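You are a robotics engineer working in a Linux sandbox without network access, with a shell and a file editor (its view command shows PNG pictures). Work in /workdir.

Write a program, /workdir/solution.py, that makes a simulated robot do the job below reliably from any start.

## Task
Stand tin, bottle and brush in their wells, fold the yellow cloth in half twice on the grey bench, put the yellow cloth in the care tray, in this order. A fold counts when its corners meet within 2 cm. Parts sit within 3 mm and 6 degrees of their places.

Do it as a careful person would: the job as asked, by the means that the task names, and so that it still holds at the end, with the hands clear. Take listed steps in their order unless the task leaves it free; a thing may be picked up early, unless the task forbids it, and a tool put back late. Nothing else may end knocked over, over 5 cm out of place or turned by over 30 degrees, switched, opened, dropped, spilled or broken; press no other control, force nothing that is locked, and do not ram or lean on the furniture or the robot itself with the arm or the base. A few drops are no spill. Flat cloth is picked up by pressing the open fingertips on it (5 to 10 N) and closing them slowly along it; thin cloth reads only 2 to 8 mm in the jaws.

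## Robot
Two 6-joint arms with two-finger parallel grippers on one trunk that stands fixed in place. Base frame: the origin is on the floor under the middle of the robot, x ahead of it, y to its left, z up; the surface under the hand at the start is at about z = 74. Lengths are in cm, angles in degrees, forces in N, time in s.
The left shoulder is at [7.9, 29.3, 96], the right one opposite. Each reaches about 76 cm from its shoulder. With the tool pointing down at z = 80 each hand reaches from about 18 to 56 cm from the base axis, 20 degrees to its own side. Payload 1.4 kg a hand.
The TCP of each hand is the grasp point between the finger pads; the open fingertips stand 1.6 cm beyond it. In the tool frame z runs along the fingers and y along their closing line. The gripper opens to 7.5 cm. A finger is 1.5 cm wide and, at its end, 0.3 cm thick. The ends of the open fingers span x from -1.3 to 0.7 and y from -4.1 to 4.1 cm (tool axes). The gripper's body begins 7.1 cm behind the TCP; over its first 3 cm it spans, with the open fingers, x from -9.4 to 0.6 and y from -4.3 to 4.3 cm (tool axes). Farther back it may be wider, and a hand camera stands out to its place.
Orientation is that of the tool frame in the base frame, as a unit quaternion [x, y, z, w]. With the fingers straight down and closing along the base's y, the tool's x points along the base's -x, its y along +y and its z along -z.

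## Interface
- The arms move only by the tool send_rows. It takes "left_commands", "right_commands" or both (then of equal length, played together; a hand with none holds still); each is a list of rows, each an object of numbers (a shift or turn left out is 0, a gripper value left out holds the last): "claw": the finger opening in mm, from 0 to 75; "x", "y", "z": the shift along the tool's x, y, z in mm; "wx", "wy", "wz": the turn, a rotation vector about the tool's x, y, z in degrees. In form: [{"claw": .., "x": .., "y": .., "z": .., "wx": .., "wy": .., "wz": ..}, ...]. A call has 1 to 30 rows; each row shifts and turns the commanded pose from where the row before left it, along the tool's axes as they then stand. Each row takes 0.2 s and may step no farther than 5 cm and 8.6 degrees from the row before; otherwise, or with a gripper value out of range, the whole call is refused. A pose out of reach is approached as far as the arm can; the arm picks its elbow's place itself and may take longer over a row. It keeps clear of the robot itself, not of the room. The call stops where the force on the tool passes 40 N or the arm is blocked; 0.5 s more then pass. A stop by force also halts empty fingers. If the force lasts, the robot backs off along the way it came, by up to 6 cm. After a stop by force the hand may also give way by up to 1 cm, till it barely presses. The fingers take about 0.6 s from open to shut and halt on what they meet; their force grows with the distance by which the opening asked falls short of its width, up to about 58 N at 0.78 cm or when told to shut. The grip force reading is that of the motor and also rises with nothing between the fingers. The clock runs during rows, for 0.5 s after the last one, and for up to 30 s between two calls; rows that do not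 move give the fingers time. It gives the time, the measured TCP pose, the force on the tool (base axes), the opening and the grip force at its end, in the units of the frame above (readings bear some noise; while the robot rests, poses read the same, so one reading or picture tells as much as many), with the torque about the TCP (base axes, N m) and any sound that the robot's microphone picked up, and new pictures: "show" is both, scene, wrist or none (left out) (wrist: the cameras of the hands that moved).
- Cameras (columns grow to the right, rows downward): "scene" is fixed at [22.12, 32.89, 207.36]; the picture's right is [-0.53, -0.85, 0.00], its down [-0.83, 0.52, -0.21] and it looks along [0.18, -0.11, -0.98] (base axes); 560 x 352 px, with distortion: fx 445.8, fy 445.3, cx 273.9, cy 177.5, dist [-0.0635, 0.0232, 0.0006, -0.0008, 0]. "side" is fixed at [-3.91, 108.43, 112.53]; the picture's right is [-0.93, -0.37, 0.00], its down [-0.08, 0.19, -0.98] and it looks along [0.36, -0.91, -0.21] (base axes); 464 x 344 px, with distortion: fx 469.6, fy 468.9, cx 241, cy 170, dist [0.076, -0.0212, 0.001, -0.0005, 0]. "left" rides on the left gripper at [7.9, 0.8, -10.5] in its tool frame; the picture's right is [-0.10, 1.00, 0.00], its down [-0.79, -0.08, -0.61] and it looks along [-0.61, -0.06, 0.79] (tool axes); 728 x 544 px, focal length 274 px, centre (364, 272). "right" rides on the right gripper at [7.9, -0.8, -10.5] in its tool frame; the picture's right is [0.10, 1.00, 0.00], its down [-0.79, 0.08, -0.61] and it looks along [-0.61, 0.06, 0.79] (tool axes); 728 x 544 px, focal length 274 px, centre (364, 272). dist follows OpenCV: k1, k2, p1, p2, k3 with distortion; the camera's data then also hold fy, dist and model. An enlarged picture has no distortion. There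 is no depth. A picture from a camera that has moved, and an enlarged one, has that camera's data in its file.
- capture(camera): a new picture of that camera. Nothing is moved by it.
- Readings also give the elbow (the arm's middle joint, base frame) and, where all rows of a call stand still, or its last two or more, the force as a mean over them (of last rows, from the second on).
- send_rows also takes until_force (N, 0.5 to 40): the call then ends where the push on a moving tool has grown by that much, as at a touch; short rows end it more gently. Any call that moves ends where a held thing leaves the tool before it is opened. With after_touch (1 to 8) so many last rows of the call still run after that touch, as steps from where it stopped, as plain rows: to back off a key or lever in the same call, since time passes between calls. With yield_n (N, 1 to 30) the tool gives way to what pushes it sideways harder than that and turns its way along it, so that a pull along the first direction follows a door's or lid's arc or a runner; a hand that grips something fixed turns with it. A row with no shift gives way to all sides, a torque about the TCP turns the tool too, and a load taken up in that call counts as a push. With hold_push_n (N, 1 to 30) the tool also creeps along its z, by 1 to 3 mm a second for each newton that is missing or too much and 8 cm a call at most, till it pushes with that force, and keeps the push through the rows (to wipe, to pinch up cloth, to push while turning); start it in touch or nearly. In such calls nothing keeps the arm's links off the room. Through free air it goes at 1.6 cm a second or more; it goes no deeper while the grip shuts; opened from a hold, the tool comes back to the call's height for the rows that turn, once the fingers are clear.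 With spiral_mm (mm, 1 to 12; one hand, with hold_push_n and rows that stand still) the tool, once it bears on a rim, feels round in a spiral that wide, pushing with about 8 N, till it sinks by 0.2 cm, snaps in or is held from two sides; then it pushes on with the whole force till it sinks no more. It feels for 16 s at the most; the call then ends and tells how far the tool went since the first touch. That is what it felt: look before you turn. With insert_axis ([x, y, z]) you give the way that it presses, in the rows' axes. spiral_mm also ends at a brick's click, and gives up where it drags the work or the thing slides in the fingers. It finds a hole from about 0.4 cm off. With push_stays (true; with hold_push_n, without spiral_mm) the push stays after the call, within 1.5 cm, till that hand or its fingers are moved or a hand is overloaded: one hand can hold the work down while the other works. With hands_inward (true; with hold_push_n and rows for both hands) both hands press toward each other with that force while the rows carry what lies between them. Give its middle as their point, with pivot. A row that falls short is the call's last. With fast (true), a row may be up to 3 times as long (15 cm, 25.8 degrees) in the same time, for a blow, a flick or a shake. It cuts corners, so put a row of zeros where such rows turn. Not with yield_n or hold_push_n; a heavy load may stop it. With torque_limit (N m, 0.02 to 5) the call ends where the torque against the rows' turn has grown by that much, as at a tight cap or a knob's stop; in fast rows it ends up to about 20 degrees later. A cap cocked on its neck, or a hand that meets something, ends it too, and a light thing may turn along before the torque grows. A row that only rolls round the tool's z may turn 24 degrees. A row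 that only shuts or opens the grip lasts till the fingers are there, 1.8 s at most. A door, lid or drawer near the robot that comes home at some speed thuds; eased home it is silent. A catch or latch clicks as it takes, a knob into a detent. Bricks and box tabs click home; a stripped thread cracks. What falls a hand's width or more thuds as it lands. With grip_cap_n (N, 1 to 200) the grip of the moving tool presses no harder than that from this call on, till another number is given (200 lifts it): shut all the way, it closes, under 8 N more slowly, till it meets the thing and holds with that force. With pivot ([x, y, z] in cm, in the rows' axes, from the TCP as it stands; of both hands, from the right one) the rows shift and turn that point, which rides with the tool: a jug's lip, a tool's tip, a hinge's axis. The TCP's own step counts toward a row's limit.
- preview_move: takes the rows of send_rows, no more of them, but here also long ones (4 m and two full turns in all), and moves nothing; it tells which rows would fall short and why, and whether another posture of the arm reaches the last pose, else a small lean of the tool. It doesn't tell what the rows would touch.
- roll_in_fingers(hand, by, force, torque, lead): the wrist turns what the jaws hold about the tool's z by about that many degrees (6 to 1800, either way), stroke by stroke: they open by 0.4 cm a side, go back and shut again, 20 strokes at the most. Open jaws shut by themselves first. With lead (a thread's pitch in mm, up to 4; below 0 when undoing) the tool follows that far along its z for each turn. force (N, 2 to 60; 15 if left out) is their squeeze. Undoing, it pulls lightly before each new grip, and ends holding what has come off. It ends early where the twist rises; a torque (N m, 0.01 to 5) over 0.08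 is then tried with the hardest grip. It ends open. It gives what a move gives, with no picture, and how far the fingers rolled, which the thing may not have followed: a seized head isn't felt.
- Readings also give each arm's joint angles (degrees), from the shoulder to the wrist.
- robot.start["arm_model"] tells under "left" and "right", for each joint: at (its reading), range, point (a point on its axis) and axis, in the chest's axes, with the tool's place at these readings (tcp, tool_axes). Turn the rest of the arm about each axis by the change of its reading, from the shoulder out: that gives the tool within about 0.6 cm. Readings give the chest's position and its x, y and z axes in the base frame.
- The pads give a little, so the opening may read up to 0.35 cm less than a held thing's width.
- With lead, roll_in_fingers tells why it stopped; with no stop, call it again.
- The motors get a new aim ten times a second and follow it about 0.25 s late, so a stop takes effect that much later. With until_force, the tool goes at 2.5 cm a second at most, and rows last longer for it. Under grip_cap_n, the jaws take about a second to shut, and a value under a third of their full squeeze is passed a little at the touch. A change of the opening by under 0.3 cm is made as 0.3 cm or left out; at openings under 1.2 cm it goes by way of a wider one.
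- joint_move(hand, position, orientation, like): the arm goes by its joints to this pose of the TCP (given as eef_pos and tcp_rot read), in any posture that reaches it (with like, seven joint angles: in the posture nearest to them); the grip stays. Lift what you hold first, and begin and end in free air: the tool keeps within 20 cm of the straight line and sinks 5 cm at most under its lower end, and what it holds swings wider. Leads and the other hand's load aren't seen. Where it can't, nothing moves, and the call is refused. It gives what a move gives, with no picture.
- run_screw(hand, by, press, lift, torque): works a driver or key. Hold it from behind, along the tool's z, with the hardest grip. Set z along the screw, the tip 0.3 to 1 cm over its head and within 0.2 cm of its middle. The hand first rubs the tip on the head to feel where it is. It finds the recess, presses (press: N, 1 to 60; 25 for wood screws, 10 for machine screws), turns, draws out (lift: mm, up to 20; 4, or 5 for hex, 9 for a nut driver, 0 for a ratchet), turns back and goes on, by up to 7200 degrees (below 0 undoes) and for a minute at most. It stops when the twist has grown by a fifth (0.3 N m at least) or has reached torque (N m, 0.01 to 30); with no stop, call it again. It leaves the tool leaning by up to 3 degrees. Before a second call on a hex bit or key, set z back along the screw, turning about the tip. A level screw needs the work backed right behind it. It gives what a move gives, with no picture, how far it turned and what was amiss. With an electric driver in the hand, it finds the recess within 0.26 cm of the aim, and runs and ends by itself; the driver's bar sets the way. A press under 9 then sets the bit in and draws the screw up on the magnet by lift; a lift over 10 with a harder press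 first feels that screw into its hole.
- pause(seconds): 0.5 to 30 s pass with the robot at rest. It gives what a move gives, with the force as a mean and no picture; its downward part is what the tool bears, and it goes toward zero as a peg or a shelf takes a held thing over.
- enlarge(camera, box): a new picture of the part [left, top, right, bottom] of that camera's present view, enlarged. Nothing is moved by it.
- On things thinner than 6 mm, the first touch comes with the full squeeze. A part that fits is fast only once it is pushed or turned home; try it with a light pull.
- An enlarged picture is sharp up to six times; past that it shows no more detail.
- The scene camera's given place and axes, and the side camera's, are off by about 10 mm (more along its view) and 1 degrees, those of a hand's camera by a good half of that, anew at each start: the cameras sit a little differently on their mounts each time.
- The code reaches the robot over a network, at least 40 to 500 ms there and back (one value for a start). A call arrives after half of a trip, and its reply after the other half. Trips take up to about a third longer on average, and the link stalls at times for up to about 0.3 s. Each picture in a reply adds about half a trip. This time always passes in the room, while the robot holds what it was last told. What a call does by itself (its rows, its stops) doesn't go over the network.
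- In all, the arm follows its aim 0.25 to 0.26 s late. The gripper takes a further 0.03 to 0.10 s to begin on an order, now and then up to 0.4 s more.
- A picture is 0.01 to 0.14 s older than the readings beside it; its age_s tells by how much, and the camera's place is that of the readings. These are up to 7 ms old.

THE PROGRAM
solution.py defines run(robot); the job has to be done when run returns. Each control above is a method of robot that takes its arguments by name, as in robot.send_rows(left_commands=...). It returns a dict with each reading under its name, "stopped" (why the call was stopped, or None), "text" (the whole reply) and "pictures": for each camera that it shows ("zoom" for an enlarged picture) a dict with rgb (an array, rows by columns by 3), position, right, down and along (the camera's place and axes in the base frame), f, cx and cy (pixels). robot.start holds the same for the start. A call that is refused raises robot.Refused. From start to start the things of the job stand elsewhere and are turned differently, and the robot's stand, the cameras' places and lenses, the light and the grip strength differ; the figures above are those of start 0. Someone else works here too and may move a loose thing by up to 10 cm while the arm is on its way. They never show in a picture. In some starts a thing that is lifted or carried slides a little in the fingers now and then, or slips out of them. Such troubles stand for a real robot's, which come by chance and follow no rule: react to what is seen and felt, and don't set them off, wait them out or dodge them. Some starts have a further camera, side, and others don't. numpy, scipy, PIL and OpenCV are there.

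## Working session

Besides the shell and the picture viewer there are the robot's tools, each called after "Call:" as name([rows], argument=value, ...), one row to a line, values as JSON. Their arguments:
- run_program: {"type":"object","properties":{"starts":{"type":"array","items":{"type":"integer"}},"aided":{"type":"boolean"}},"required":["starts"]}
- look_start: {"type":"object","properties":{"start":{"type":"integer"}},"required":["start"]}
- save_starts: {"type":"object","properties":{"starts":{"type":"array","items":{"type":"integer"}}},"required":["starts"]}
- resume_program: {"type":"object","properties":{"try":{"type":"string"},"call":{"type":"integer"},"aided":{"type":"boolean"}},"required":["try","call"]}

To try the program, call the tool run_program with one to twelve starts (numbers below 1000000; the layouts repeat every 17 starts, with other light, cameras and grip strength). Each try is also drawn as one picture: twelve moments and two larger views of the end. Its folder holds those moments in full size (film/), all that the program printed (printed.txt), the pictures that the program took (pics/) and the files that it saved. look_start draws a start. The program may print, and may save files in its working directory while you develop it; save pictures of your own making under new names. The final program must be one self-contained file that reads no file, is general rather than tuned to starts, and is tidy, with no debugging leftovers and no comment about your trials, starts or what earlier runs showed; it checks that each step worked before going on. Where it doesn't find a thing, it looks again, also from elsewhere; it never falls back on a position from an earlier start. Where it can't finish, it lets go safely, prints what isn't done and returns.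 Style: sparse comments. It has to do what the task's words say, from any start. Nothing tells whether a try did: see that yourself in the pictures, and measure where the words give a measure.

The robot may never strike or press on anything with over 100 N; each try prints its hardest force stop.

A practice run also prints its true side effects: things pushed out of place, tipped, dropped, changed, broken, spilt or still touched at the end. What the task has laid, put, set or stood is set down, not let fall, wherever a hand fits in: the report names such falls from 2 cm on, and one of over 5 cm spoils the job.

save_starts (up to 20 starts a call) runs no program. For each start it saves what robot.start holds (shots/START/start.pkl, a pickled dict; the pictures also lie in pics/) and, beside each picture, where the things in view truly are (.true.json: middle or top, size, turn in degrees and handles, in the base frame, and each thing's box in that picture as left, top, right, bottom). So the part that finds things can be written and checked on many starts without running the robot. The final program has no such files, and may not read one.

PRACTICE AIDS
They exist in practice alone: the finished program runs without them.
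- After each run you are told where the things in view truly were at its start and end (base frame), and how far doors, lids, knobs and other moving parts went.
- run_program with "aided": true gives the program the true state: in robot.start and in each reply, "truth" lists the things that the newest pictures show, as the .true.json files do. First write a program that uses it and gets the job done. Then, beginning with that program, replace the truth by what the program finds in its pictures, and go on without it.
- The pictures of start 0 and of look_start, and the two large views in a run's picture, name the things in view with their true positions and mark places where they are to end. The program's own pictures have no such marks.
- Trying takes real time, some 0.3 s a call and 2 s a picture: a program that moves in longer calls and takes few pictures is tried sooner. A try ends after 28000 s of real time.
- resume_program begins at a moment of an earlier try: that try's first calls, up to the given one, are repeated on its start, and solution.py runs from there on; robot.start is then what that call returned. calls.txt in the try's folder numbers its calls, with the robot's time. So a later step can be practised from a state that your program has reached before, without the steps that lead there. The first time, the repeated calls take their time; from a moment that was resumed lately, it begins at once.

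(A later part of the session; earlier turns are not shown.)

View /workdir/m_scene0.png

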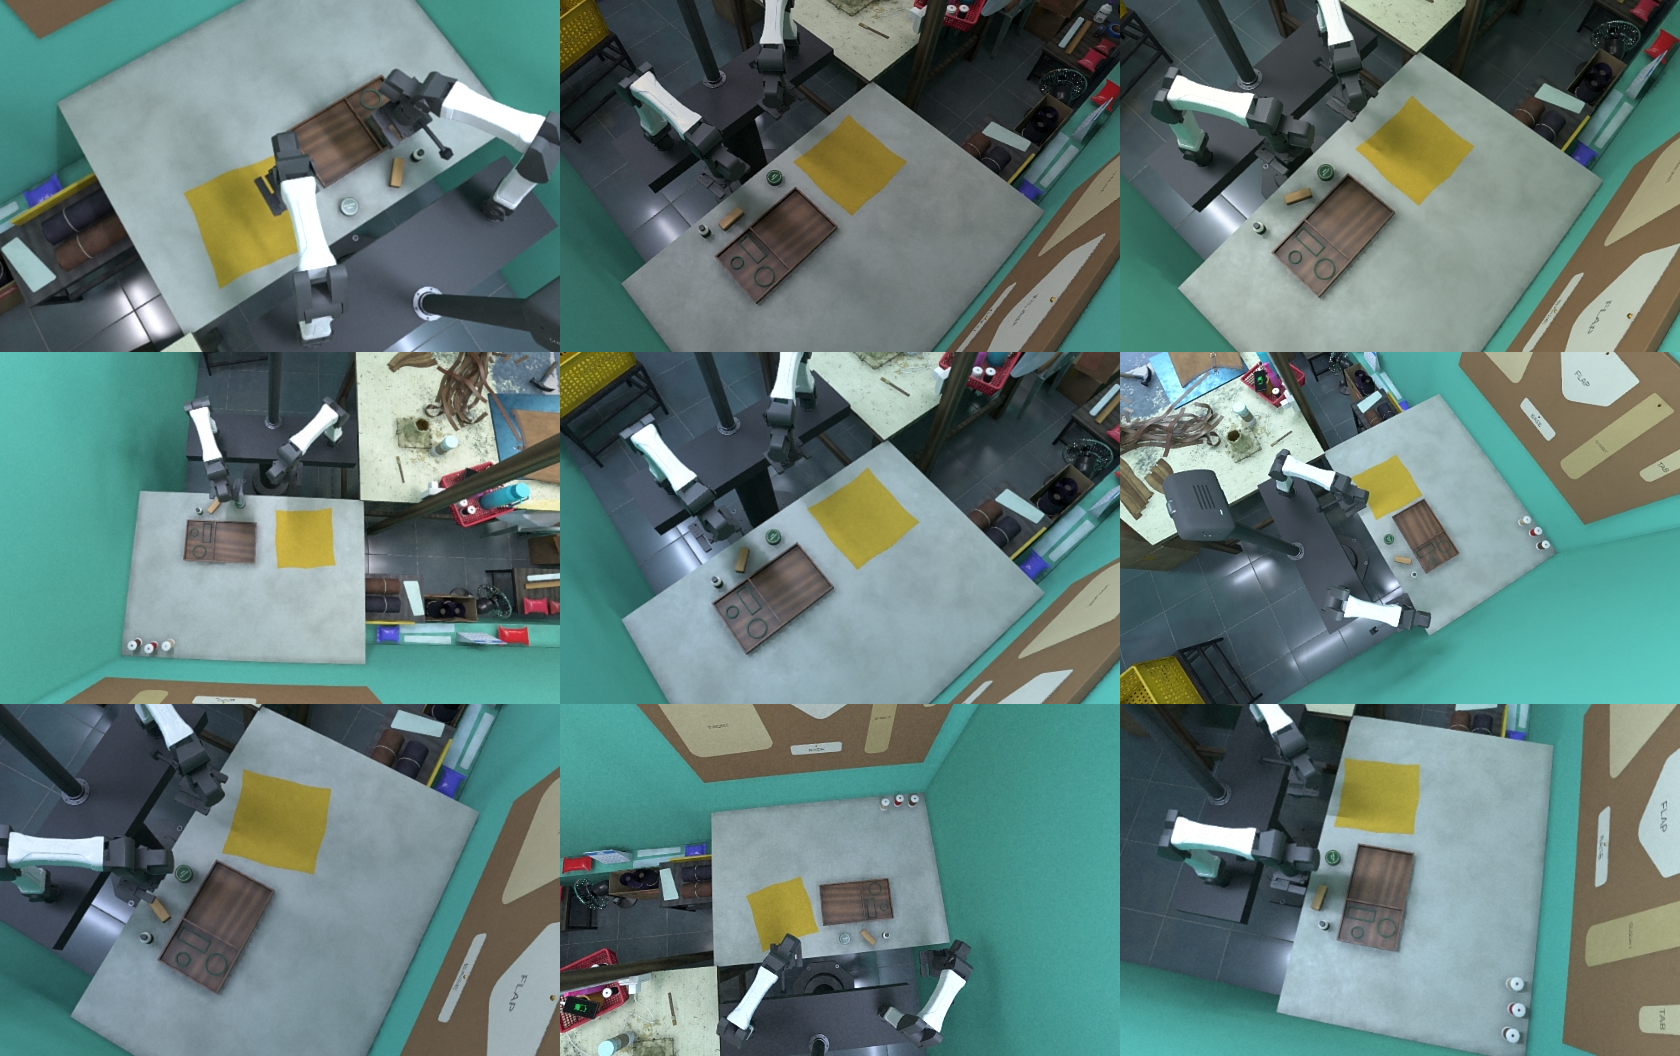

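View /workdir/m_scene1.png

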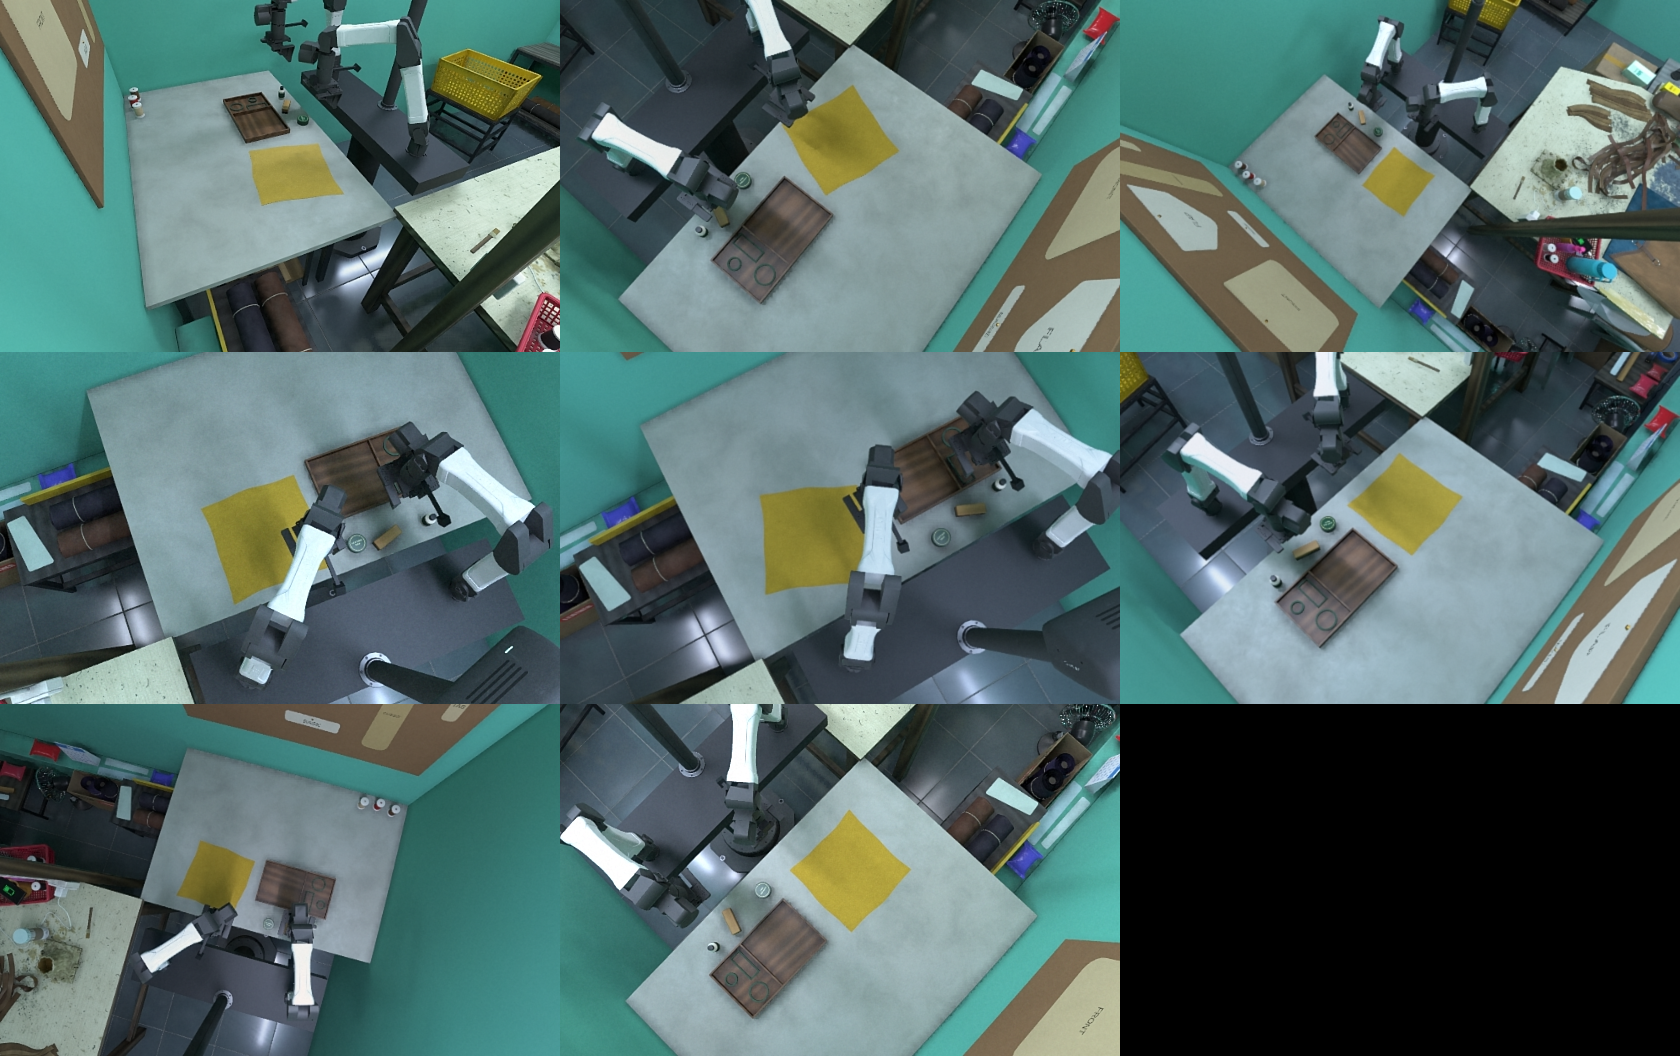

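View /workdir/m_right0.png

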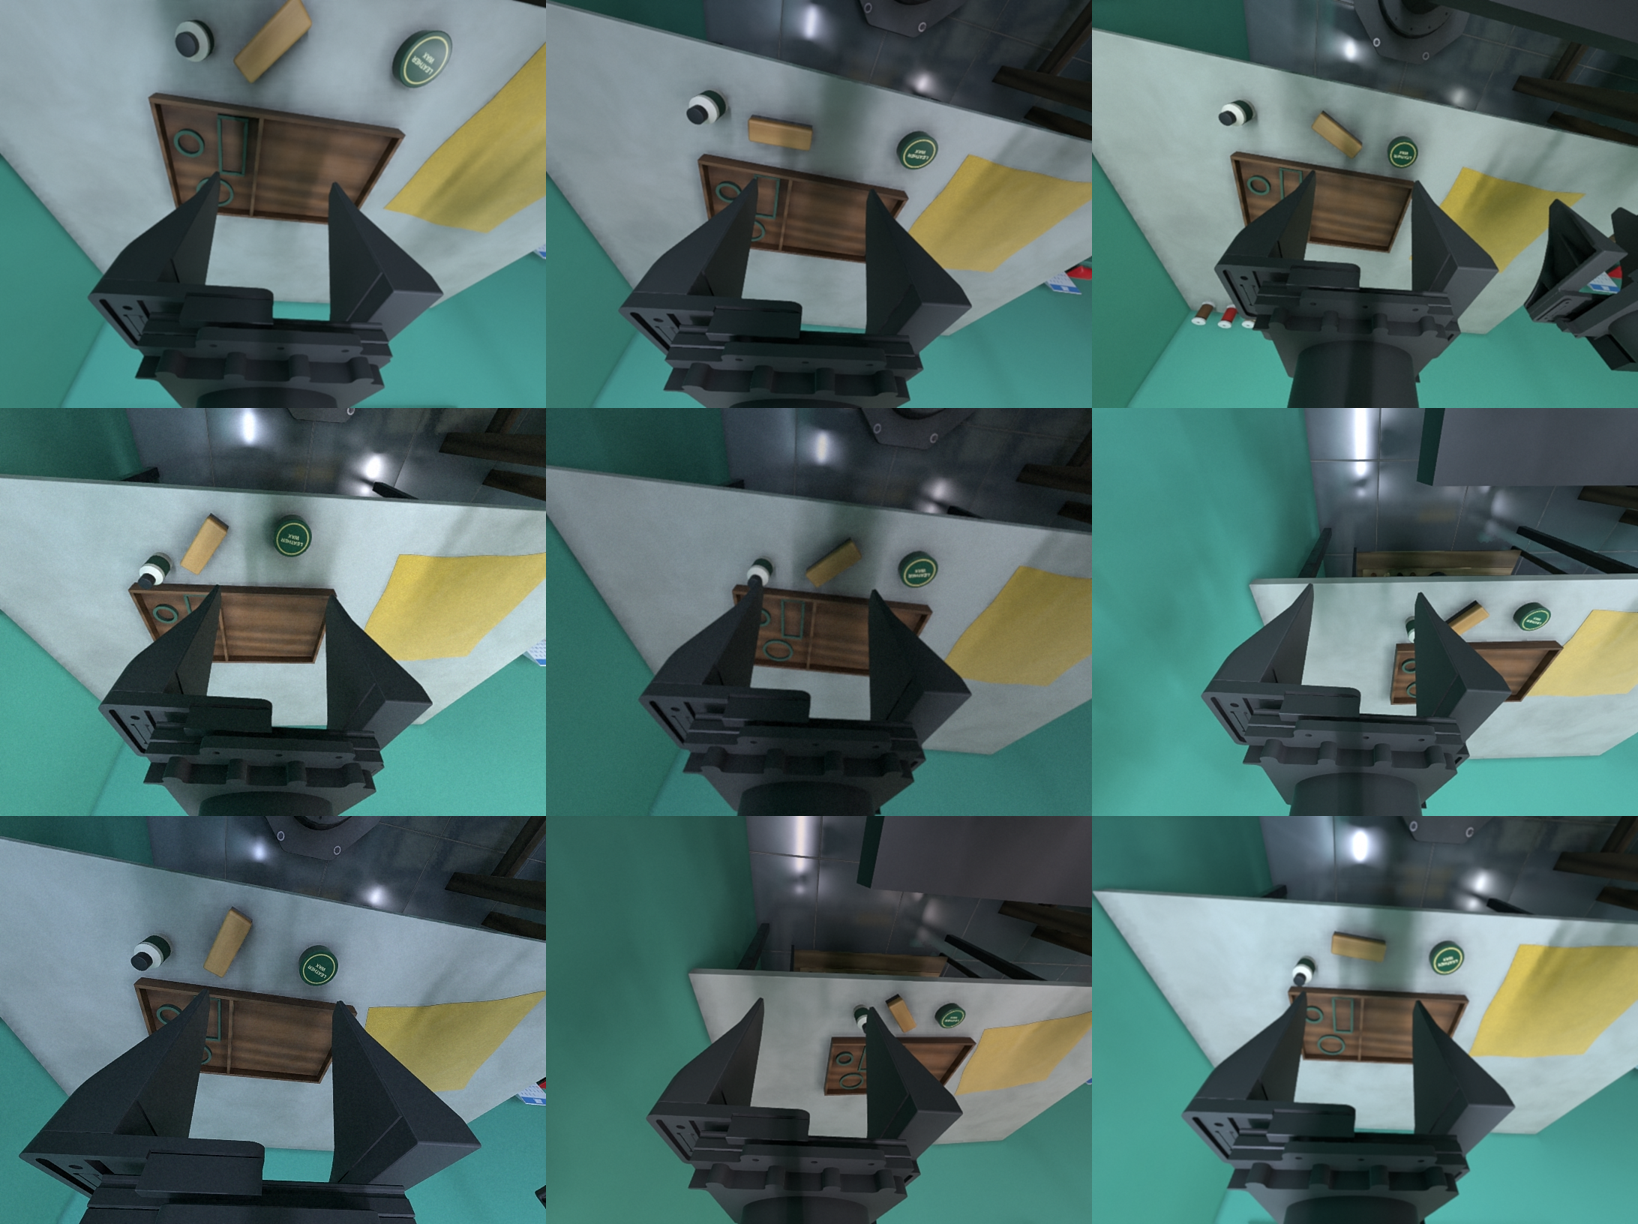

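```bash
cd /workdir; cat > insp.py <<'E'
import json,pickle,numpy as np
from scipy.spatial.transform import Rotation as R
np.set_printoptions(precision=3,suppress=True,linewidth=200)
for i in range(17):
    s=pickle.load(open(f'shots/{i}/start.pkl','rb'))
    for h in ['left','right']:
        p=s['pictures'][h]; Rt=R.from_quat(s[h+'_tcp_rot']).as_matrix(); t=np.array(s[h+'_eef_pos'])
        print(i,h,Rt.T@(p['position']-t),Rt.T@p['right'],Rt.T@p['along'],p['f'],p['cx'],p['cy'],p['rgb'].shape,p.get('dist'),'tool z',Rt[:,2],'x',Rt[:,0],s[h+'_grip_width'])
    print('   ',list(s['pictures']), s['pictures']['scene']['rgb'].shape,s['pictures']['scene'].get('model'))
E
python3 insp.py
```

```text
0 left [  7.903   0.81  -10.507] [-0.098  0.995  0.001] [-0.61  -0.061  0.79 ] 274.0 364.0 272.0 (544, 728, 3) None tool z [ 0.008  0.008 -1.   ] x [-1.     0.008 -0.008] 7.49
0 right [  7.945  -0.826 -10.497] [ 0.098  0.995 -0.   ] [-0.61  0.06  0.79] 274.0 364.0 272.0 (544, 728, 3) None tool z [-0.02   0.004 -1.   ] x [-1.    -0.004  0.02 ] 7.49
    ['scene', 'right', 'left', 'side'] (352, 560, 3) radial
1 left [  7.949   0.788 -10.498] [-0.098  0.995 -0.001] [-0.612 -0.06   0.789] 274.0 364.0 272.0 (544, 728, 3) None tool z [ 0.006 -0.    -1.   ] x [-1.     0.014 -0.006] 7.5
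1 right [  7.866  -0.738 -10.561] [ 0.097  0.995 -0.   ] [-0.611  0.06   0.789] 274.0 364.0 272.0 (544, 728, 3) None tool z [-0.002  0.008 -1.   ] x [-1.    -0.006  0.002] 7.5
    ['scene', 'right', 'left', 'side'] (352, 560, 3) radial
2 left [  7.904   0.803 -10.505] [-0.096  0.995 -0.001] [-0.608 -0.058  0.792] 274.0 364.0 272.0 (544, 728, 3) None tool z [-0.002 -0.012 -1.   ] x [-1.     0.014  0.002] 7.5
2 right [  7.871  -0.786 -10.527] [ 0.097  0.995 -0.002] [-0.607  0.061  0.793] 274.0 364.0 272.0 (544, 728, 3) None tool z [-0.004  0.01  -1.   ] x [-1.    -0.01   0.004] 7.5
    ['scene', 'right', 'left', 'side'] (352, 560, 3) radial
3 left [  7.93    0.781 -10.517] [-0.097  0.995 -0.   ] [-0.61  -0.059  0.79 ] 274.0 364.0 272.0 (544, 728, 3) None tool z [-0.    -0.008 -1.   ] x [-1.     0.012 -0.   ] 7.5
3 right [  7.869  -0.705 -10.546] [ 0.098  0.995 -0.001] [-0.609  0.06   0.791] 274.0 364.0 272.0 (544, 728, 3) None tool z [-0.01   0.006 -1.   ] x [-1.    -0.004  0.01 ] 7.5
    ['scene', 'right', 'left', 'side'] (352, 560, 3) radial
4 left [  7.936   0.805 -10.502] [-0.097  0.995 -0.   ] [-0.61  -0.059  0.79 ] 274.0 364.0 272.0 (544, 728, 3) None tool z [ 0.008  0.002 -1.   ] x [-1.     0.012 -0.008] 7.5
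4 right [  7.884  -0.738 -10.532] [ 0.097  0.995 -0.003] [-0.608  0.062  0.791] 274.0 364.0 272.0 (544, 728, 3) None tool z [ 0.002  0.008 -1.   ] x [-1.    -0.006 -0.002] 7.5
    ['scene', 'right', 'left', 'side'] (352, 560, 3) radial
5 left [  7.947   0.777 -10.492] [-0.096  0.995 -0.001] [-0.609 -0.058  0.791] 274.0 364.0 272.0 (544, 728, 3) None tool z [ 0.01  -0.002 -1.   ] x [-1.     0.014 -0.01 ] 7.49
5 right [  7.948  -0.747 -10.522] [ 0.099  0.995 -0.   ] [-0.609  0.061  0.791] 274.0 364.0 272.0 (544, 728, 3) None tool z [ 0.006 -0.01  -1.   ] x [-1.     0.014 -0.006] 7.49
    ['scene', 'right', 'left', 'side'] (352, 560, 3) radial
6 left [  7.91    0.793 -10.51 ] [-0.099  0.995  0.001] [-0.611 -0.061  0.789] 274.0 364.0 272.0 (544, 728, 3) None tool z [-0.006 -0.008 -1.   ] x [-1.     0.008  0.006] 7.51
6 right [  7.972  -0.785 -10.521] [0.098 0.995 0.001] [-0.61  0.06  0.79] 274.0 364.0 272.0 (544, 728, 3) None tool z [-0.006  0.01  -1.   ] x [-1.    -0.01   0.006] 7.51
    ['scene', 'right', 'left', 'side'] (352, 560, 3) radial
7 left [  7.913   0.811 -10.5  ] [-0.099  0.995  0.   ] [-0.608 -0.06   0.791] 274.0 364.0 272.0 (544, 728, 3) None tool z [ 0.006  0.01  -1.   ] x [-1.     0.008 -0.006] 7.51
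7 right [  7.857  -0.814 -10.562] [0.095 0.995 0.001] [-0.609  0.057  0.791] 274.0 364.0 272.0 (544, 728, 3) None tool z [-0.01  0.   -1.  ] x [-1.     0.012  0.01 ] 7.51
    ['scene', 'right', 'left', 'side'] (352, 560, 3) radial
8 left [  7.947   0.762 -10.501] [-0.098  0.995 -0.001] [-0.61  -0.059  0.79 ] 274.0 364.0 272.0 (544, 728, 3) None tool z [ 0.006 -0.004 -1.   ] x [-1.     0.012 -0.006] 7.5
8 right [  7.965  -0.767 -10.508] [0.096 0.995 0.001] [-0.61   0.058  0.791] 274.0 364.0 272.0 (544, 728, 3) None tool z [-0.    0.01 -1.  ] x [-1.    -0.006 -0.   ] 7.5
    ['scene', 'right', 'left', 'side'] (352, 560, 3) radial
9 left [  7.927   0.767 -10.503] [-0.097  0.995 -0.001] [-0.611 -0.059  0.789] 274.0 364.0 272.0 (544, 728, 3) None tool z [ 0.01  -0.004 -1.   ] x [-1.     0.014 -0.01 ] 7.5
9 right [  7.923  -0.747 -10.486] [ 0.098  0.995 -0.001] [-0.61   0.061  0.79 ] 274.0 364.0 272.0 (544, 728, 3) None tool z [ 0.002  0.012 -1.   ] x [-1.    -0.016 -0.002] 7.5
    ['scene', 'right', 'left', 'side'] (352, 560, 3) radial
10 left [  7.944   0.784 -10.513] [-0.096  0.995 -0.001] [-0.61  -0.058  0.791] 274.0 364.0 272.0 (544, 728, 3) None tool z [-0.002 -0.01  -1.   ] x [-1.     0.014  0.002] 7.5
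10 right [  7.887  -0.743 -10.507] [ 0.098  0.995 -0.001] [-0.609  0.061  0.791] 274.0 364.0 272.0 (544, 728, 3) None tool z [-0.     0.008 -1.   ] x [-1.    -0.008 -0.   ] 7.5
    ['scene', 'right', 'left', 'side'] (352, 560, 3) radial
11 left [  7.926   0.783 -10.513] [-0.096  0.995 -0.   ] [-0.608 -0.059  0.791] 274.0 364.0 272.0 (544, 728, 3) None tool z [-0.006 -0.012 -1.   ] x [-1.     0.014  0.006] 7.5
11 right [  7.894  -0.694 -10.54 ] [ 0.096  0.995 -0.002] [-0.609  0.06   0.791] 274.0 364.0 272.0 (544, 728, 3) None tool z [-0.002  0.008 -1.   ] x [-1.    -0.004  0.002] 7.5
    ['scene', 'right', 'left', 'side'] (352, 560, 3) radial
12 left [  7.932   0.769 -10.505] [-0.099  0.995 -0.002] [-0.61  -0.059  0.79 ] 274.0 364.0 272.0 (544, 728, 3) None tool z [-0.002 -0.012 -1.   ] x [-1.     0.012  0.002] 7.51
12 right [  7.907  -0.739 -10.505] [ 0.096  0.995 -0.001] [-0.61  0.06  0.79] 274.0 364.0 272.0 (544, 728, 3) None tool z [-0.004  0.008 -1.   ] x [-1.    -0.006  0.004] 7.51
    ['scene', 'right', 'left', 'side'] (352, 560, 3) radial
13 left [  7.884   0.816 -10.492] [-0.098  0.995 -0.001] [-0.609 -0.06   0.791] 274.0 364.0 272.0 (544, 728, 3) None tool z [-0.002 -0.008 -1.   ] x [-1.     0.014  0.002] 7.5
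13 right [  7.832  -0.795 -10.513] [ 0.099  0.995 -0.003] [-0.608  0.063  0.791] 274.0 364.0 272.0 (544, 728, 3) None tool z [ 0.002  0.008 -1.   ] x [-1.    -0.004 -0.002] 7.5
    ['scene', 'right', 'left', 'side'] (352, 560, 3) radial
14 left [  7.947   0.787 -10.512] [-0.095  0.995  0.   ] [-0.611 -0.058  0.789] 274.0 364.0 272.0 (544, 728, 3) None tool z [ 0.01  -0.002 -1.   ] x [-1.     0.014 -0.01 ] 7.5
14 right [  7.856  -0.7   -10.521] [0.099 0.995 0.001] [-0.61  0.06  0.79] 274.0 364.0 272.0 (544, 728, 3) None tool z [-0.     0.014 -1.   ] x [-1.    -0.008 -0.   ] 7.5
    ['scene', 'right', 'left', 'side'] (352, 560, 3) radial
15 left [  7.898   0.777 -10.508] [-0.098  0.995 -0.001] [-0.609 -0.059  0.791] 274.0 364.0 272.0 (544, 728, 3) None tool z [ 0.004  0.004 -1.   ] x [-1.     0.012 -0.004] 7.5
15 right [  8.005  -0.743 -10.526] [ 0.097  0.995 -0.001] [-0.61  0.06  0.79] 274.0 364.0 272.0 (544, 728, 3) None tool z [-0.004  0.01  -1.   ] x [-1.    -0.004  0.004] 7.5
    ['scene', 'right', 'left', 'side'] (352, 560, 3) radial
16 left [  7.954   0.807 -10.511] [-0.098  0.995  0.   ] [-0.609 -0.06   0.791] 274.0 364.0 272.0 (544, 728, 3) None tool z [-0.006  0.014 -1.   ] x [-1.     0.014  0.006] 7.5
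16 right [  7.886  -0.686 -10.524] [0.096 0.995 0.001] [-0.609  0.058  0.791] 274.0 364.0 272.0 (544, 728, 3) None tool z [-0.002  0.012 -1.   ] x [-1.    -0.006  0.002] 7.5
    ['scene', 'right', 'left', 'side'] (352, 560, 3) radial
```

```bash
cd /workdir; cat shots/3/pics/000_right.true.json; echo; cat shots/5/pics/000_right.true.json; python3 -c "
from PIL import Image
im=Image.open('shots/0/pics/000_right.png').crop((180,0,640,320)).resize((1380,960),Image.LANCZOS); im.save('t.png')"
```

```text
{"time_s": 0.0, "things": [{"name": "green wax tin", "centre": [37.1, -15.5, 75.2], "size": [5.6, 5.6, 2.4], "yaw": -101.0, "tilt": 0, "foot_top_z": [74.0, 76.4], "box": [364, 142, 416, 199]}, {"name": "wooden polishing brush", "centre": [39.1, -28.6, 75.4], "size": [3.2, 9.0, 2.8], "yaw": -126.0, "tilt": 0, "foot_top_z": [74.0, 76.8], "box": [240, 140, 305, 223]}, {"name": "leather cream bottle", "centre": [42.6, -36.1, 77.4], "size": [3.2, 3.2, 6.8], "yaw": -73.0, "tilt": 0, "foot_top_z": [74.0, 80.8], "box": [183, 192, 230, 242]}, {"name": "yellow cloth", "centre": [54.0, 18.8, 74.1], "corners": [[39.7, 2.9, 74.1], [70.0, 5.0, 74.1], [67.3, 35.2, 74.1], [37.0, 33.1, 74.1]], "top_z": 74.2, "own_corners": [[37.0, 33.1, 74.1], [39.7, 2.9, 74.1], [70.0, 5.0, 74.1], [67.3, 35.2, 74.1]], "lies_open": 1.0, "box": [485, 192, 728, 337]}, {"name": "grey bench", "top": [73.7, -9.7, 74.0], "size": [118.0, 81.5], "yaw": -90.0}, {"name": "care tray", "top": [57.5, -17.0, 74.6], "size": [20.0, 19.4], "yaw": -90.0}, {"name": "wooden care tray", "centre": [57.5, -24.2, 75.2], "size": [36.0, 21.0, 2.4], "yaw": -90.0, "tilt": 0, "foot_top_z": [74.0, 76.4], "box": [170, 232, 450, 341]}]}
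{"time_s": 0.0, "things": [{"name": "green wax tin", "centre": [39.3, -16.3, 75.2], "size": [5.6, 5.6, 2.4], "yaw": -105.0, "tilt": 0, "foot_top_z": [74.0, 76.4], "box": [561, 259, 612, 297]}, {"name": "wooden polishing brush", "centre": [40.0, -29.9, 75.4], "size": [3.2, 9.0, 2.8], "yaw": 47.0, "tilt": 0, "foot_top_z": [74.0, 76.8], "box": [470, 256, 530, 303]}, {"name": "leather cream bottle", "centre": [40.9, -39.4, 77.4], "size": [3.2, 3.2, 6.8], "yaw": -84.0, "tilt": 0, "foot_top_z": [74.0, 80.8], "box": [417, 277, 430, 314]}, {"name": "yellow cloth", "centre": [54.2, 11.4, 74.1], "corners": [[38.6, -3.2, 74.1], [69.0, -3.7, 74.1], [68.9, 26.6, 74.1], [38.5, 27.0, 74.1]], "top_z": 74.2, "own_corners": [[38.5, 27.0, 74.1], [38.6, -3.2, 74.1], [69.0, -3.7, 74.1], [68.9, 26.6, 74.1]], "lies_open": 1.0, "box": [579, 269, 728, 385]}, {"name": "grey bench", "top": [73.7, -9.7, 74.0], "size": [118.0, 81.5], "yaw": -90.0}, {"name": "care tray", "top": [57.5, -17.0, 74.6], "size": [20.0, 19.4], "yaw": -90.0}]}
```

View /workdir/t.png

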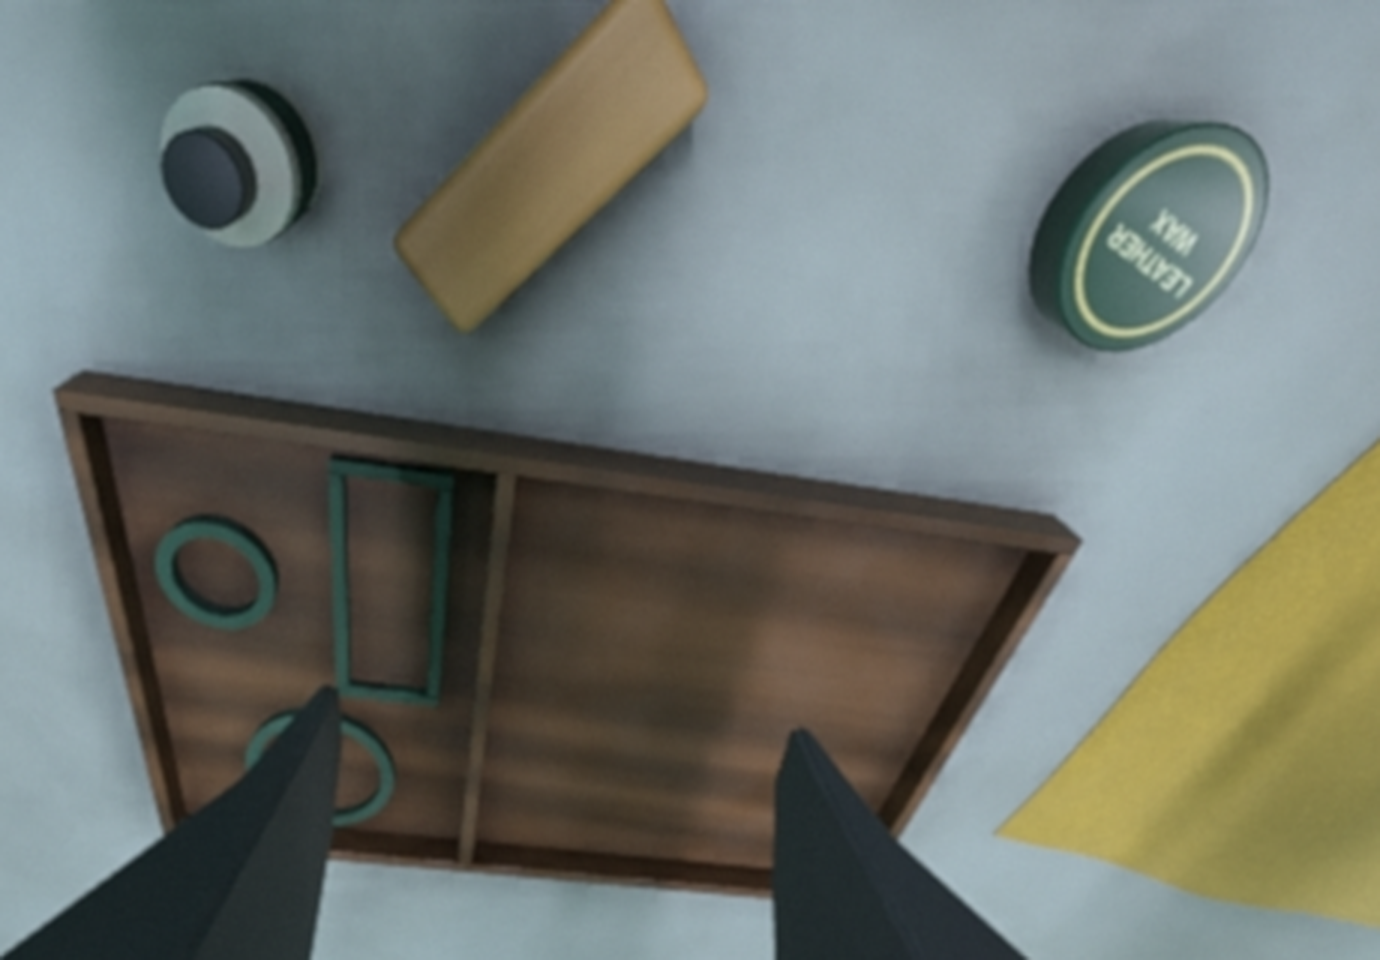

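```bash
mkdir -p /workdir/dev; cd /workdir; cat > dev/lib0.py <<'E'
import numpy as np, pickle, time, os
from scipy.spatial.transform import Rotation as Rot
np.set_printoptions(precision=2,suppress=True,linewidth=200)

def down(yaw=0.0, tilt=0.0, roll=0.0):
    base=np.array([[-1,0,0],[0,1,0],[0,0,-1.0]])
    return Rot.from_euler('z',yaw,degrees=True).as_matrix()@Rot.from_euler('y',-tilt,degrees=True).as_matrix()@base@Rot.from_euler('z',roll,degrees=True).as_matrix()

class Bot:
    def __init__(s,robot):
        s.r=robot; s.last=robot.start; s.log=[('start',None,robot.start)]
        s.cmd={h:s.meas(h) for h in('left','right')}
    def meas(s,h):
        return np.array(s.last[h+'_eef_pos'],float),Rot.from_quat(s.last[h+'_tcp_rot']).as_matrix()
    def rows(s,h,p,R,n=None,step=3.0,claw=None):
        p0,R0=s.cmd[h]; p=np.array(p,float)
        w=Rot.from_matrix(R0.T@R).as_rotvec()
        if n is None: n=int(max(1,np.ceil(np.linalg.norm(p-p0)/step),np.ceil(np.degrees(np.linalg.norm(w))/7)))
        out=[]
        for k in range(n):
            Rk=R0@Rot.from_rotvec(w*k/n).as_matrix()
            d=Rk.T@(p-p0)/n*10; ww=np.degrees(w)/n
            row=dict(x=d[0],y=d[1],z=d[2],wx=ww[0],wy=ww[1],wz=ww[2])
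            if claw is not None: row['claw']=claw
            out.append({k:float(v) for k,v in row.items()})
        s.cmd[h]=(p,R)
        return out
    def send(s,tag,**kw):
        t=time.time()
        r=s.r.send_rows(**kw); s.last=r
        s.log.append((tag,{h:s.cmd[h] for h in s.cmd},r))
        for h in('left','right'):
            if h+'_commands' in kw:
                p,R=s.meas(h); pc,Rc=s.cmd[h]
                print(tag,h,'t',r['clock'],'cmd',pc,'err',p-pc,'rot',np.degrees(Rot.from_matrix(R@Rc.T).as_rotvec()),'F',r[h+'_ft_force'],'w',r[h+'_grip_width'],r[h+'_gripper_force'],'q',r[h+'_joint angles'],r['stopped'],'real %.1f'%(time.time()-t))
        return r
    def go(s,h,p,R,tag='',claw=None,n=None,step=3.0,**kw):
        return s.send(tag,**{h+'_commands':s.rows(h,p,R,n,step,claw)},**kw)
    def save(s,name='log.pkl'):
        pickle.dump(s.log,open(name,'wb'))
E
cat dev/lib0.py > solution.py; cat >> solution.py <<'E'

def run(robot):
    b=Bot(robot)
    print(os.getcwd(),[a for a in dir(robot) if not a.startswith('_')])
    T={t['name']:t for t in robot.start['truth']} if isinstance(robot.start['truth'],list) else robot.start['truth']
    print(T)
    c=np.array(T['wooden care tray']['centre'])
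    h='right'
    r=b.go(h,[c[0]+3,c[1]-5,92],down(0,0),'a',show='wrist'); print(r['text']); print(r.keys())
    for w in (50,25,0):
        b.send('claw',right_commands=[dict(claw=w)]*3,show='wrist')
    b.go(h,[c[0]+3,c[1]-10,84],down(0,0),'b',claw=75,show='wrist')
    b.go(h,[c[0]+5,c[1]-11,80],down(0,20),'c',show='wrist')
    r=robot.enlarge(camera='right',box=[264,100,464,250]); b.log.append(('zoom',None,r)); print(r['text'],{k:v for k,v in r['pictures']['zoom'].items() if k!='rgb'},r['pictures']['zoom']['rgb'].shape)
    b.go(h,[c[0]-4,c[1]-11,84],down(20,0),'d',show='wrist')
    b.go(h,[c[0]-4,c[1]-4,90],down(-30,0),'e',show='wrist')
    b.go(h,[c[0]-4,c[1]-4,90],down(45,0),'f',show='wrist')
    b.go(h,[c[0]-4,c[1]-4,90],down(90,0),'g',show='wrist')
    b.go(h,[c[0]+2,c[1]+4,90],down(20,-20),'h',show='wrist')
    b.go(h,[c[0]-8,c[1]-4,90],down(0,30),'i',show='wrist')
    b.go(h,[c[0]-14,c[1]-8,86],down(0,0),'j',show='wrist')
    b.go(h,[c[0]-20,c[1]-25,95],down(0,0),'k',show='both')
    r=robot.enlarge(camera='scene',box=[280,60,440,200]); b.log.append(('zoom',None,r)); print(r['text'],{k:v for k,v in r['pictures']['zoom'].items() if k!='rgb'},r['pictures']['zoom']['rgb'].shape)
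    print(robot.preview_move(right_commands=b.rows(h,[70,-30,76],down(0,0),n=5))['text'])
    b.save()
E
```

```text
(no output)
```

Call:
run_program(starts=[0], aided=true)

```text
start 0: the program ran to its end; ended at 25 s after 17 calls; force stops 0; side effects: none; picture: runs/002_start0/film.png
truly, at the start (base frame, cm): green wax tin middle [28.4, 0.7, 75.2], turned -108.0 degrees; wooden polishing brush middle [29.3, -17.4, 75.4], turned 47.0 degrees; leather cream bottle middle [30.2, -25.4, 77.4], turned -87.0 degrees; yellow cloth middle [41.6, 27.6, 74.1], its own corners [[28.5, 45.5, 74.1], [23.9, 15.6, 74.1], [53.9, 10.4, 74.1], [58.4, 40.3, 74.1]], 100% lying open; grey bench top [63.8, 0.3, 74.0], turned -90.0 degrees; care tray top [47.5, -7.0, 74.6], turned -90.0 degrees; wooden care tray middle [47.5, -14.2, 75.2], turned -90.0 degrees
truly, at the end (base frame, cm): green wax tin middle [28.4, 0.7, 75.2], turned -108.0 degrees; wooden polishing brush middle [29.3, -17.4, 75.4], turned 47.0 degrees; leather cream bottle middle [30.2, -25.4, 77.4], turned -87.0 degrees; yellow cloth middle [41.6, 27.6, 74.1], its own corners [[28.5, 45.5, 74.1], [23.9, 15.6, 74.1], [53.9, 10.4, 74.1], [58.4, 40.3, 74.1]], 100% lying open; grey bench top [63.8, 0.3, 74.0], turned -90.0 degrees; care tray top [47.5, -7.0, 74.6], turned -90.0 degrees; wooden care tray middle [47.5, -14.2, 75.2], turned -90.0 degrees
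 None real 2.1
b right t 7.5 cmd [ 50.5 -24.2  84. ] err [-2.43  0.28  0.56] rot [ 0.    1.38 -0.34] F [2.0, 0.4, -0.1] w 7.49 0.1 q [7.3, 51.0, 0.0, 62.1, 68.1, 89.8, 7.6] None real 2.3
c right t 8.7 cmd [ 52.5 -25.2  80. ] err [-3.77  0.43 -1.1 ] rot [0.34 5.18 0.06] F [2.6, 1.0, -0.8] w 7.49 0.1 q [6.9, 41.0, 0.0, 92.9, 31.3, 91.4, 6.6] None real 1.7
3.63 times; it has an f, cx and cy of its own {'position': array([ 38.58, -25.66,  86.83]), 'right': array([-0.1 ,  1.  , -0.02]), 'down': array([0.59, 0.07, 0.8 ]), 'along': array([ 0.8 ,  0.07, -0.6 ]), 'f': 993.6, 'cx': 364.0, 'cy': 623.8, 'age_s': 0.117} (544, 728, 3)
d right t 10.3 cmd [ 43.5 -25.2  84. ] err [-1.9  -0.17 -0.95] rot [-0.55  0.48 -1.24] F [-0.2, -0.7, -2.3] w 7.49 0.0 q [8.8, 35.9, 0.0, 92.1, 52.6, 90.5, -9.9] None real 2.0
e right t 12.6 cmd [ 43.5 -18.2  90. ] err [-1.94 -0.35 -0.94] rot [-0.62  1.23  1.76] F [0.1, -0.6, -2.2] w 7.49 0.0 q [13.5, 33.0, 0.0, 82.4, 65.9, 90.3, 41.7] None real 2.7
f right t 15.3 cmd [ 43.5 -18.2  90. ] err [-1.6   0.13  0.68] rot [ 0.23 -1.15 -2.08] F [0.2, -0.7, 0.5] w 7.49 0.1 q [21.0, 33.0, 0.0, 78.4, 67.4, 90.2, -22.0] None real 3.9
g right t 17.3 cmd [ 43.5 -18.2  90. ] err [-1.94 -0.22 -0.22] rot [-0.81  1.3  -1.94] F [2.6, 2.2, 0.4] w 7.49 0.2 q [24.2, 29.7, 0.0, 85.9, 65.9, 90.2, -63.9] None real 2.8
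h right t 18.9 cmd [ 49.5 -10.2  90. ] err [-4.77 -4.28  1.08] rot [11.19 -9.7  40.7 ] F [-3.1, -1.5, -0.2] w 7.49 0.1 q [26.0, 50.8, 0.0, 48.8, 86.3, 91.5, -35.3] None real 2.6
i right t 21.1 cmd [ 39.5 -18.2  90. ] err [ 1.44 -9.09 -3.16] rot [ 9.37 -3.45 38.23] F [2.9, -0.3, -0.5] w 7.49 0.1 q [-5.2, 10.1, 0.0, 123.4, 22.8, 60.8, -35.2] None real 3.4
j right t 22.7 cmd [ 33.5 -22.2  86. ] err [  6.42 -10.17  -3.74] rot [10.9  -9.02 39.01] F [-3.2, 0.9, 0.1] w 7.49 0.0 q [-5.4, 26.9, 0.0, 107.5, 42.0, 76.6, -44.2] None real 2.4
k right t 24.7 cmd [ 27.5 -39.2  95. ] err [18.24 -9.92 -6.82] rot [12.27 -7.59 36.57] F [-3.8, 9.3, -1.6] w 7.49 0.0 q [-25.9, 50.0, 0.0, 54.7, 78.5, 76.2, -63.1] None real 3.3
2.47 times; it has an f, cx and cy of its own {'position': array([ 22.12,  32.89, 207.36]), 'right': array([-0.53, -0.85,  0.  ]), 'down': array([-0.83,  0.52, -0.21]), 'along': array([ 0.18, -0.11, -0.98]), 'f': 1098.9, 'cx': 64.8, 'cy': 294.1, 'age_s': 0.128} (350, 560, 3)
right hand would fall short: row 2, 3, 4, 5 (row 2: joint 4 at its end (1 is at the shoulder); short by 2.6 cm and 0.0 degrees; no clear posture reaches the last pose from here)
```

```bash
cd /workdir; ls -R runs/002_start0 | head -70; cut -c1-400 runs/002_start0/printed.txt | head -40; cat runs/002_start0/calls.txt
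```

```text
runs/002_start0:
calls.txt
film
film.png
log.pkl
pics
printed.txt
solution.py

runs/002_start0/film:
00_0s.png
01_0s.png
02_6s.png
03_6s.png
04_13s.png
05_13s.png
06_19s.png
07_19s.png
08_25s.png
09_25s.png
10_25s.png
11_25s.png

runs/002_start0/pics:
000_left.json
000_left.png
000_right.json
000_right.png
000_scene.json
000_scene.png
000_side.json
000_side.png
001_right.json
001_right.png
002_right.json
002_right.png
003_right.json
003_right.png
004_right.json
004_right.png
006_right.json
006_right.png
007_right.json
007_right.png
008_zoom.json
008_zoom.png
009_right.json
009_right.png
010_right.json
010_right.png
012_right.json
012_right.png
013_right.json
013_right.png
014_right.json
014_right.png
016_right.json
016_right.png
017_right.json
017_right.png
018_right.json
018_right.png
018_scene.json
018_scene.png
019_zoom.json
019_zoom.png
/workdir/runs/002_start0 ['Refused', 'start']
{'green wax tin': {'name': 'green wax tin', 'centre': [28.4, 0.7, 75.2], 'size': [5.6, 5.6, 2.4], 'yaw': -108.0, 'tilt': 0, 'foot_top_z': [74.0, 76.4]}, 'wooden polishing brush': {'name': 'wooden polishing brush', 'centre': [29.3, -17.4, 75.4], 'size': [3.2, 9.0, 2.8], 'yaw': 47.0, 'tilt': 0, 'foot_top_z': [74.0, 76.8]}, 'leather cream bottle': {'name': 'leather cream bottle', 'centre': [30.2, -25
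a right t 1.9 cmd [ 50.5 -19.2  92. ] err [-1.88  0.73 -0.07] rot [ 0.34  0.46 -0.11] F [5.0, 1.8, 2.4] w 7.49 0.0 q [13.6, 55.9, 0.0, 36.2, 88.3, 89.6, 13.8] None real 2.6
clock: 1.9
left_eef_pos: [35.39, 17.68, 95.64]
left_tcp_rot: [0.004, 1.0, 0.004, 0.004]
left_ft_force: [0.0, -0.1, -0.2]
left_ft_torque: [-0.01, 0.0, -0.03]
left_grip_width: 7.49
left_gripper_force: 0.2
left_joint angles: [20.3, 19.1, 0.0, 87.5, 73.1, 90.6, 19.8]
left_elbow: [16.01, 26.29, 120.91]
right_eef_pos: [48.62, -18.47, 91.93]
right_tcp_rot: [0.001, 1.0, 0.003, -0.004]
right_ft_force: [5.0, 1.8, 2.4]
right_ft_torque: [0.03, -0.02, -0.01]
right_grip_width: 7.49
right_gripper_force: 0.0
right_joint angles: [13.6, 55.9, 0.0, 36.2, 88.3, 89.6, 13.8]
right_elbow: [29.2, -24.4, 110.8]
right hand out of reach, approached as far as the arm can: row 6 (row 6: joint 4 at its end (1 is at the shoulder); short by 1.9 cm and 0.0 degrees)
right joints allow a turn about the tool's z of: [100.0, -130.0]
chest position: [0.01, -0.01, 96.01]
chest axes: [[1.0, 0.0, 0.0], [0.0, 1.0, 0.0], [0.0, 0.0, 1.0]]
dict_keys(['stopped', 'text', 'clock', 'left_eef_pos', 'left_tcp_rot', 'left_ft_force', 'left_ft_torque', 'left_grip_width', 'left_gripper_force', 'left_joint angles', 'left_elbow', 'right_eef_pos', 'right_tcp_rot', 'right_ft_force', 'right_ft_torque', 'right_grip_width', 'right_gripper_force', 'right_joint angles', 'right_elbow', 'right hand out of reach, approached as far as the arm can', "right
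claw right t 3.3 cmd [ 50.5 -19.2  92. ] err [-2.09  0.65 -0.56] rot [ 0.11  1.26 -0.23] F [5.3, 1.9, 1.6] w 4.99 0.2 q [13.6, 56.1, 0.0, 37.1, 88.1, 89.6, 13.8] None real 1.9
claw right t 4.7 cmd [ 50.5 -19.2  92. ] err [-2.07  0.64 -0.54] rot [ 0.11  1.26 -0.23] F [5.3, 0.0, 1.2] w 2.5 0.1 q [13.6, 56.2, 0.0, 36.8, 88.2, 89.6, 13.8] None real 2.0
claw right t 6.1 cmd [ 50.5 -19.2  92. ] err [-2.09  0.65 -0.55] rot [ 0.    1.15 -0.11] F [4.4, 2.1, 0.8] w 0.0 44.7 q [13.6, 56.0, 0.0, 37.1, 88.1, 89.7, 13.7] None real 2.1
b right t 7.5 cmd [ 50.5 -24.2  84. ] err [-2.43  0.28  0.56] rot [ 0.    1.38 -0.34] F [2.0, 0.4, -0.1] w 7.49 0.1 q [7.3, 51.0, 0.0, 62.1, 68.1, 89.8, 7.6] None real 2.3
c right t 8.7 cmd [ 52.5 -25.2  80. ] err [-3.77  0.43 -1.1 ] rot [0.34 5.18 0.06] F [2.6, 1.0, -0.8] w 7.49 0.1 q [6.9, 41.0, 0.0, 92.9, 31.3, 91.4, 6.6] None real 1.7
3.63 times; it has an f, cx and cy of its own {'position': array([ 38.58, -25.66,  86.83]), 'right': array([-0.1 ,  1.  , -0.02]), 'down': array([0.59, 0.07, 0.8 ]), 'along': array([ 0.8 ,  0.07, -0.6 ]), 'f': 993.6, 'cx': 364.0, 'cy': 623.8, 'age_s': 0.117} (544, 728, 3)
d right t 10.3 cmd [ 43.5 -25.2  84. ] err [-1.9  -0.17 -0.95] rot [-0.55  0.48 -1.24] F [-0.2, -0.7, -2.3] w 7.49 0.0 q [8.8, 35.9, 0.0, 92.1, 52.6, 90.5, -9.9] None real 2.0
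e right t 12.6 cmd [ 43.5 -18.2  90. ] err [-1.94 -0.35 -0.94] rot [-0.62  1.23  1.76] F [0.1, -0.6, -2.2] w 7.49 0.0 q [13.5, 33.0, 0.0, 82.4, 65.9, 90.3, 41.7] None real 2.7
f right t 15.3 cmd [ 43.5 -18.2  90. ] err [-1.6   0.13  0.68] rot [ 0.23 -1.15 -2.08] F [0.2, -0.7, 0.5] w 7.49 0.1 q [21.0, 33.0, 0.0, 78.4, 67.4, 90.2, -22.0] None real 3.9
g right t 17.3 cmd [ 43.5 -18.2  90. ] err [-1.94 -0.22 -0.22] rot [-0.81  1.3  -1.94] F [2.6, 2.2, 0.4] w 7.49 0.2 q [24.2, 29.7, 0.0, 85.9, 65.9, 90.2, -63.9] None real 2.8
h right t 18.9 cmd [ 49.5 -10.2  90. ] err [-4.77 -4.28  1.08] rot [11.19 -9.7  40.7 ] F [-3.1, -1.5, -0.2] w 7.49 0.1 q [26.0, 50.8, 0.0, 48.8, 86.3, 91.5, -35.3] None real 2.6
i right t 21.1 cmd [ 39.5 -18.2  90. ] err [ 1.44 -9.09 -3.16] rot [ 9.37 -3.45 38.23] F [2.9, -0.3, -0.5] w 7.49 0.1 q [-5.2, 10.1, 0.0, 123.4, 22.8, 60.8, -35.2] None real 3.4
j right t 22.7 cmd [ 33.5 -22.2  86. ] err [  6.42 -10.17  -3.74] rot [10.9  -9.02 39.01] F [-3.2, 0.9, 0.1] w 7.49 0.0 q [-5.4, 26.9, 0.0, 107.5, 42.0, 76.6, -44.2] None real 2.4
k right t 24.7 cmd [ 27.5 -39.2  95. ] err [18.24 -9.92 -6.82] rot [12.27 -7.59 36.57] F [-3.8, 9.3, -1.6] w 7.49 0.0 q [-25.9, 50.0, 0.0, 54.7, 78.5, 76.2, -63.1] None real 3.3
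2.47 times; it has an f, cx and cy of its own {'position': array([ 22.12,  32.89, 207.36]), 'right': array([-0.53, -0.85,  0.  ]), 'down': array([-0.83,  0.52, -0.21]), 'along': array([ 0.18, -0.11, -0.98]), 'f': 1098.9, 'cx': 64.8, 'cy': 294.1, 'age_s': 0.128} (350, 560, 3)
1 1.9 s send_rows
2 3.3 s send_rows
3 4.7 s send_rows
4 6.1 s send_rows
5 7.5 s send_rows
6 8.7 s send_rows
7 8.8 s enlarge
8 10.3 s send_rows
9 12.6 s send_rows
10 15.3 s send_rows
11 17.3 s send_rows
12 18.9 s send_rows
13 21.1 s send_rows
14 22.7 s send_rows
15 24.7 s send_rows
16 24.8 s enlarge
17 24.9 s preview_move
```

```bash
cd /workdir; cat > dev/mont.py <<'E'
import sys
from PIL import Image, ImageDraw
def mont(files,out,n=3,w=546,crop=None):
    ims=[Image.open(f).convert('RGB') for f in files]
    if crop: ims=[i.crop(crop) for i in ims]
    h=max(int(i.size[1]*w/i.size[0]) for i in ims)
    m=Image.new('RGB',(w*n,h*((len(ims)+n-1)//n)))
    for k,(i,f) in enumerate(zip(ims,files)):
        i=i.resize((w,int(i.size[1]*w/i.size[0])),Image.LANCZOS); ImageDraw.Draw(i).text((3,3),f.split('/')[-1][:-4],fill=(255,0,255))
        m.paste(i,((k%n)*w,(k//n)*h))
    m.save(out)
if __name__=='__main__':
    mont(sys.argv[4:],sys.argv[1],int(sys.argv[2]),int(sys.argv[3]))
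E
P=runs/002_start0/pics; python3 dev/mont.py t.png 3 546 $P/001_right.png $P/003_right.png $P/004_right.png $P/006_right.png $P/007_right.png $P/008_zoom.png $P/012_right.png $P/013_right.png $P/019_zoom.png
```

```text
(no output)
```

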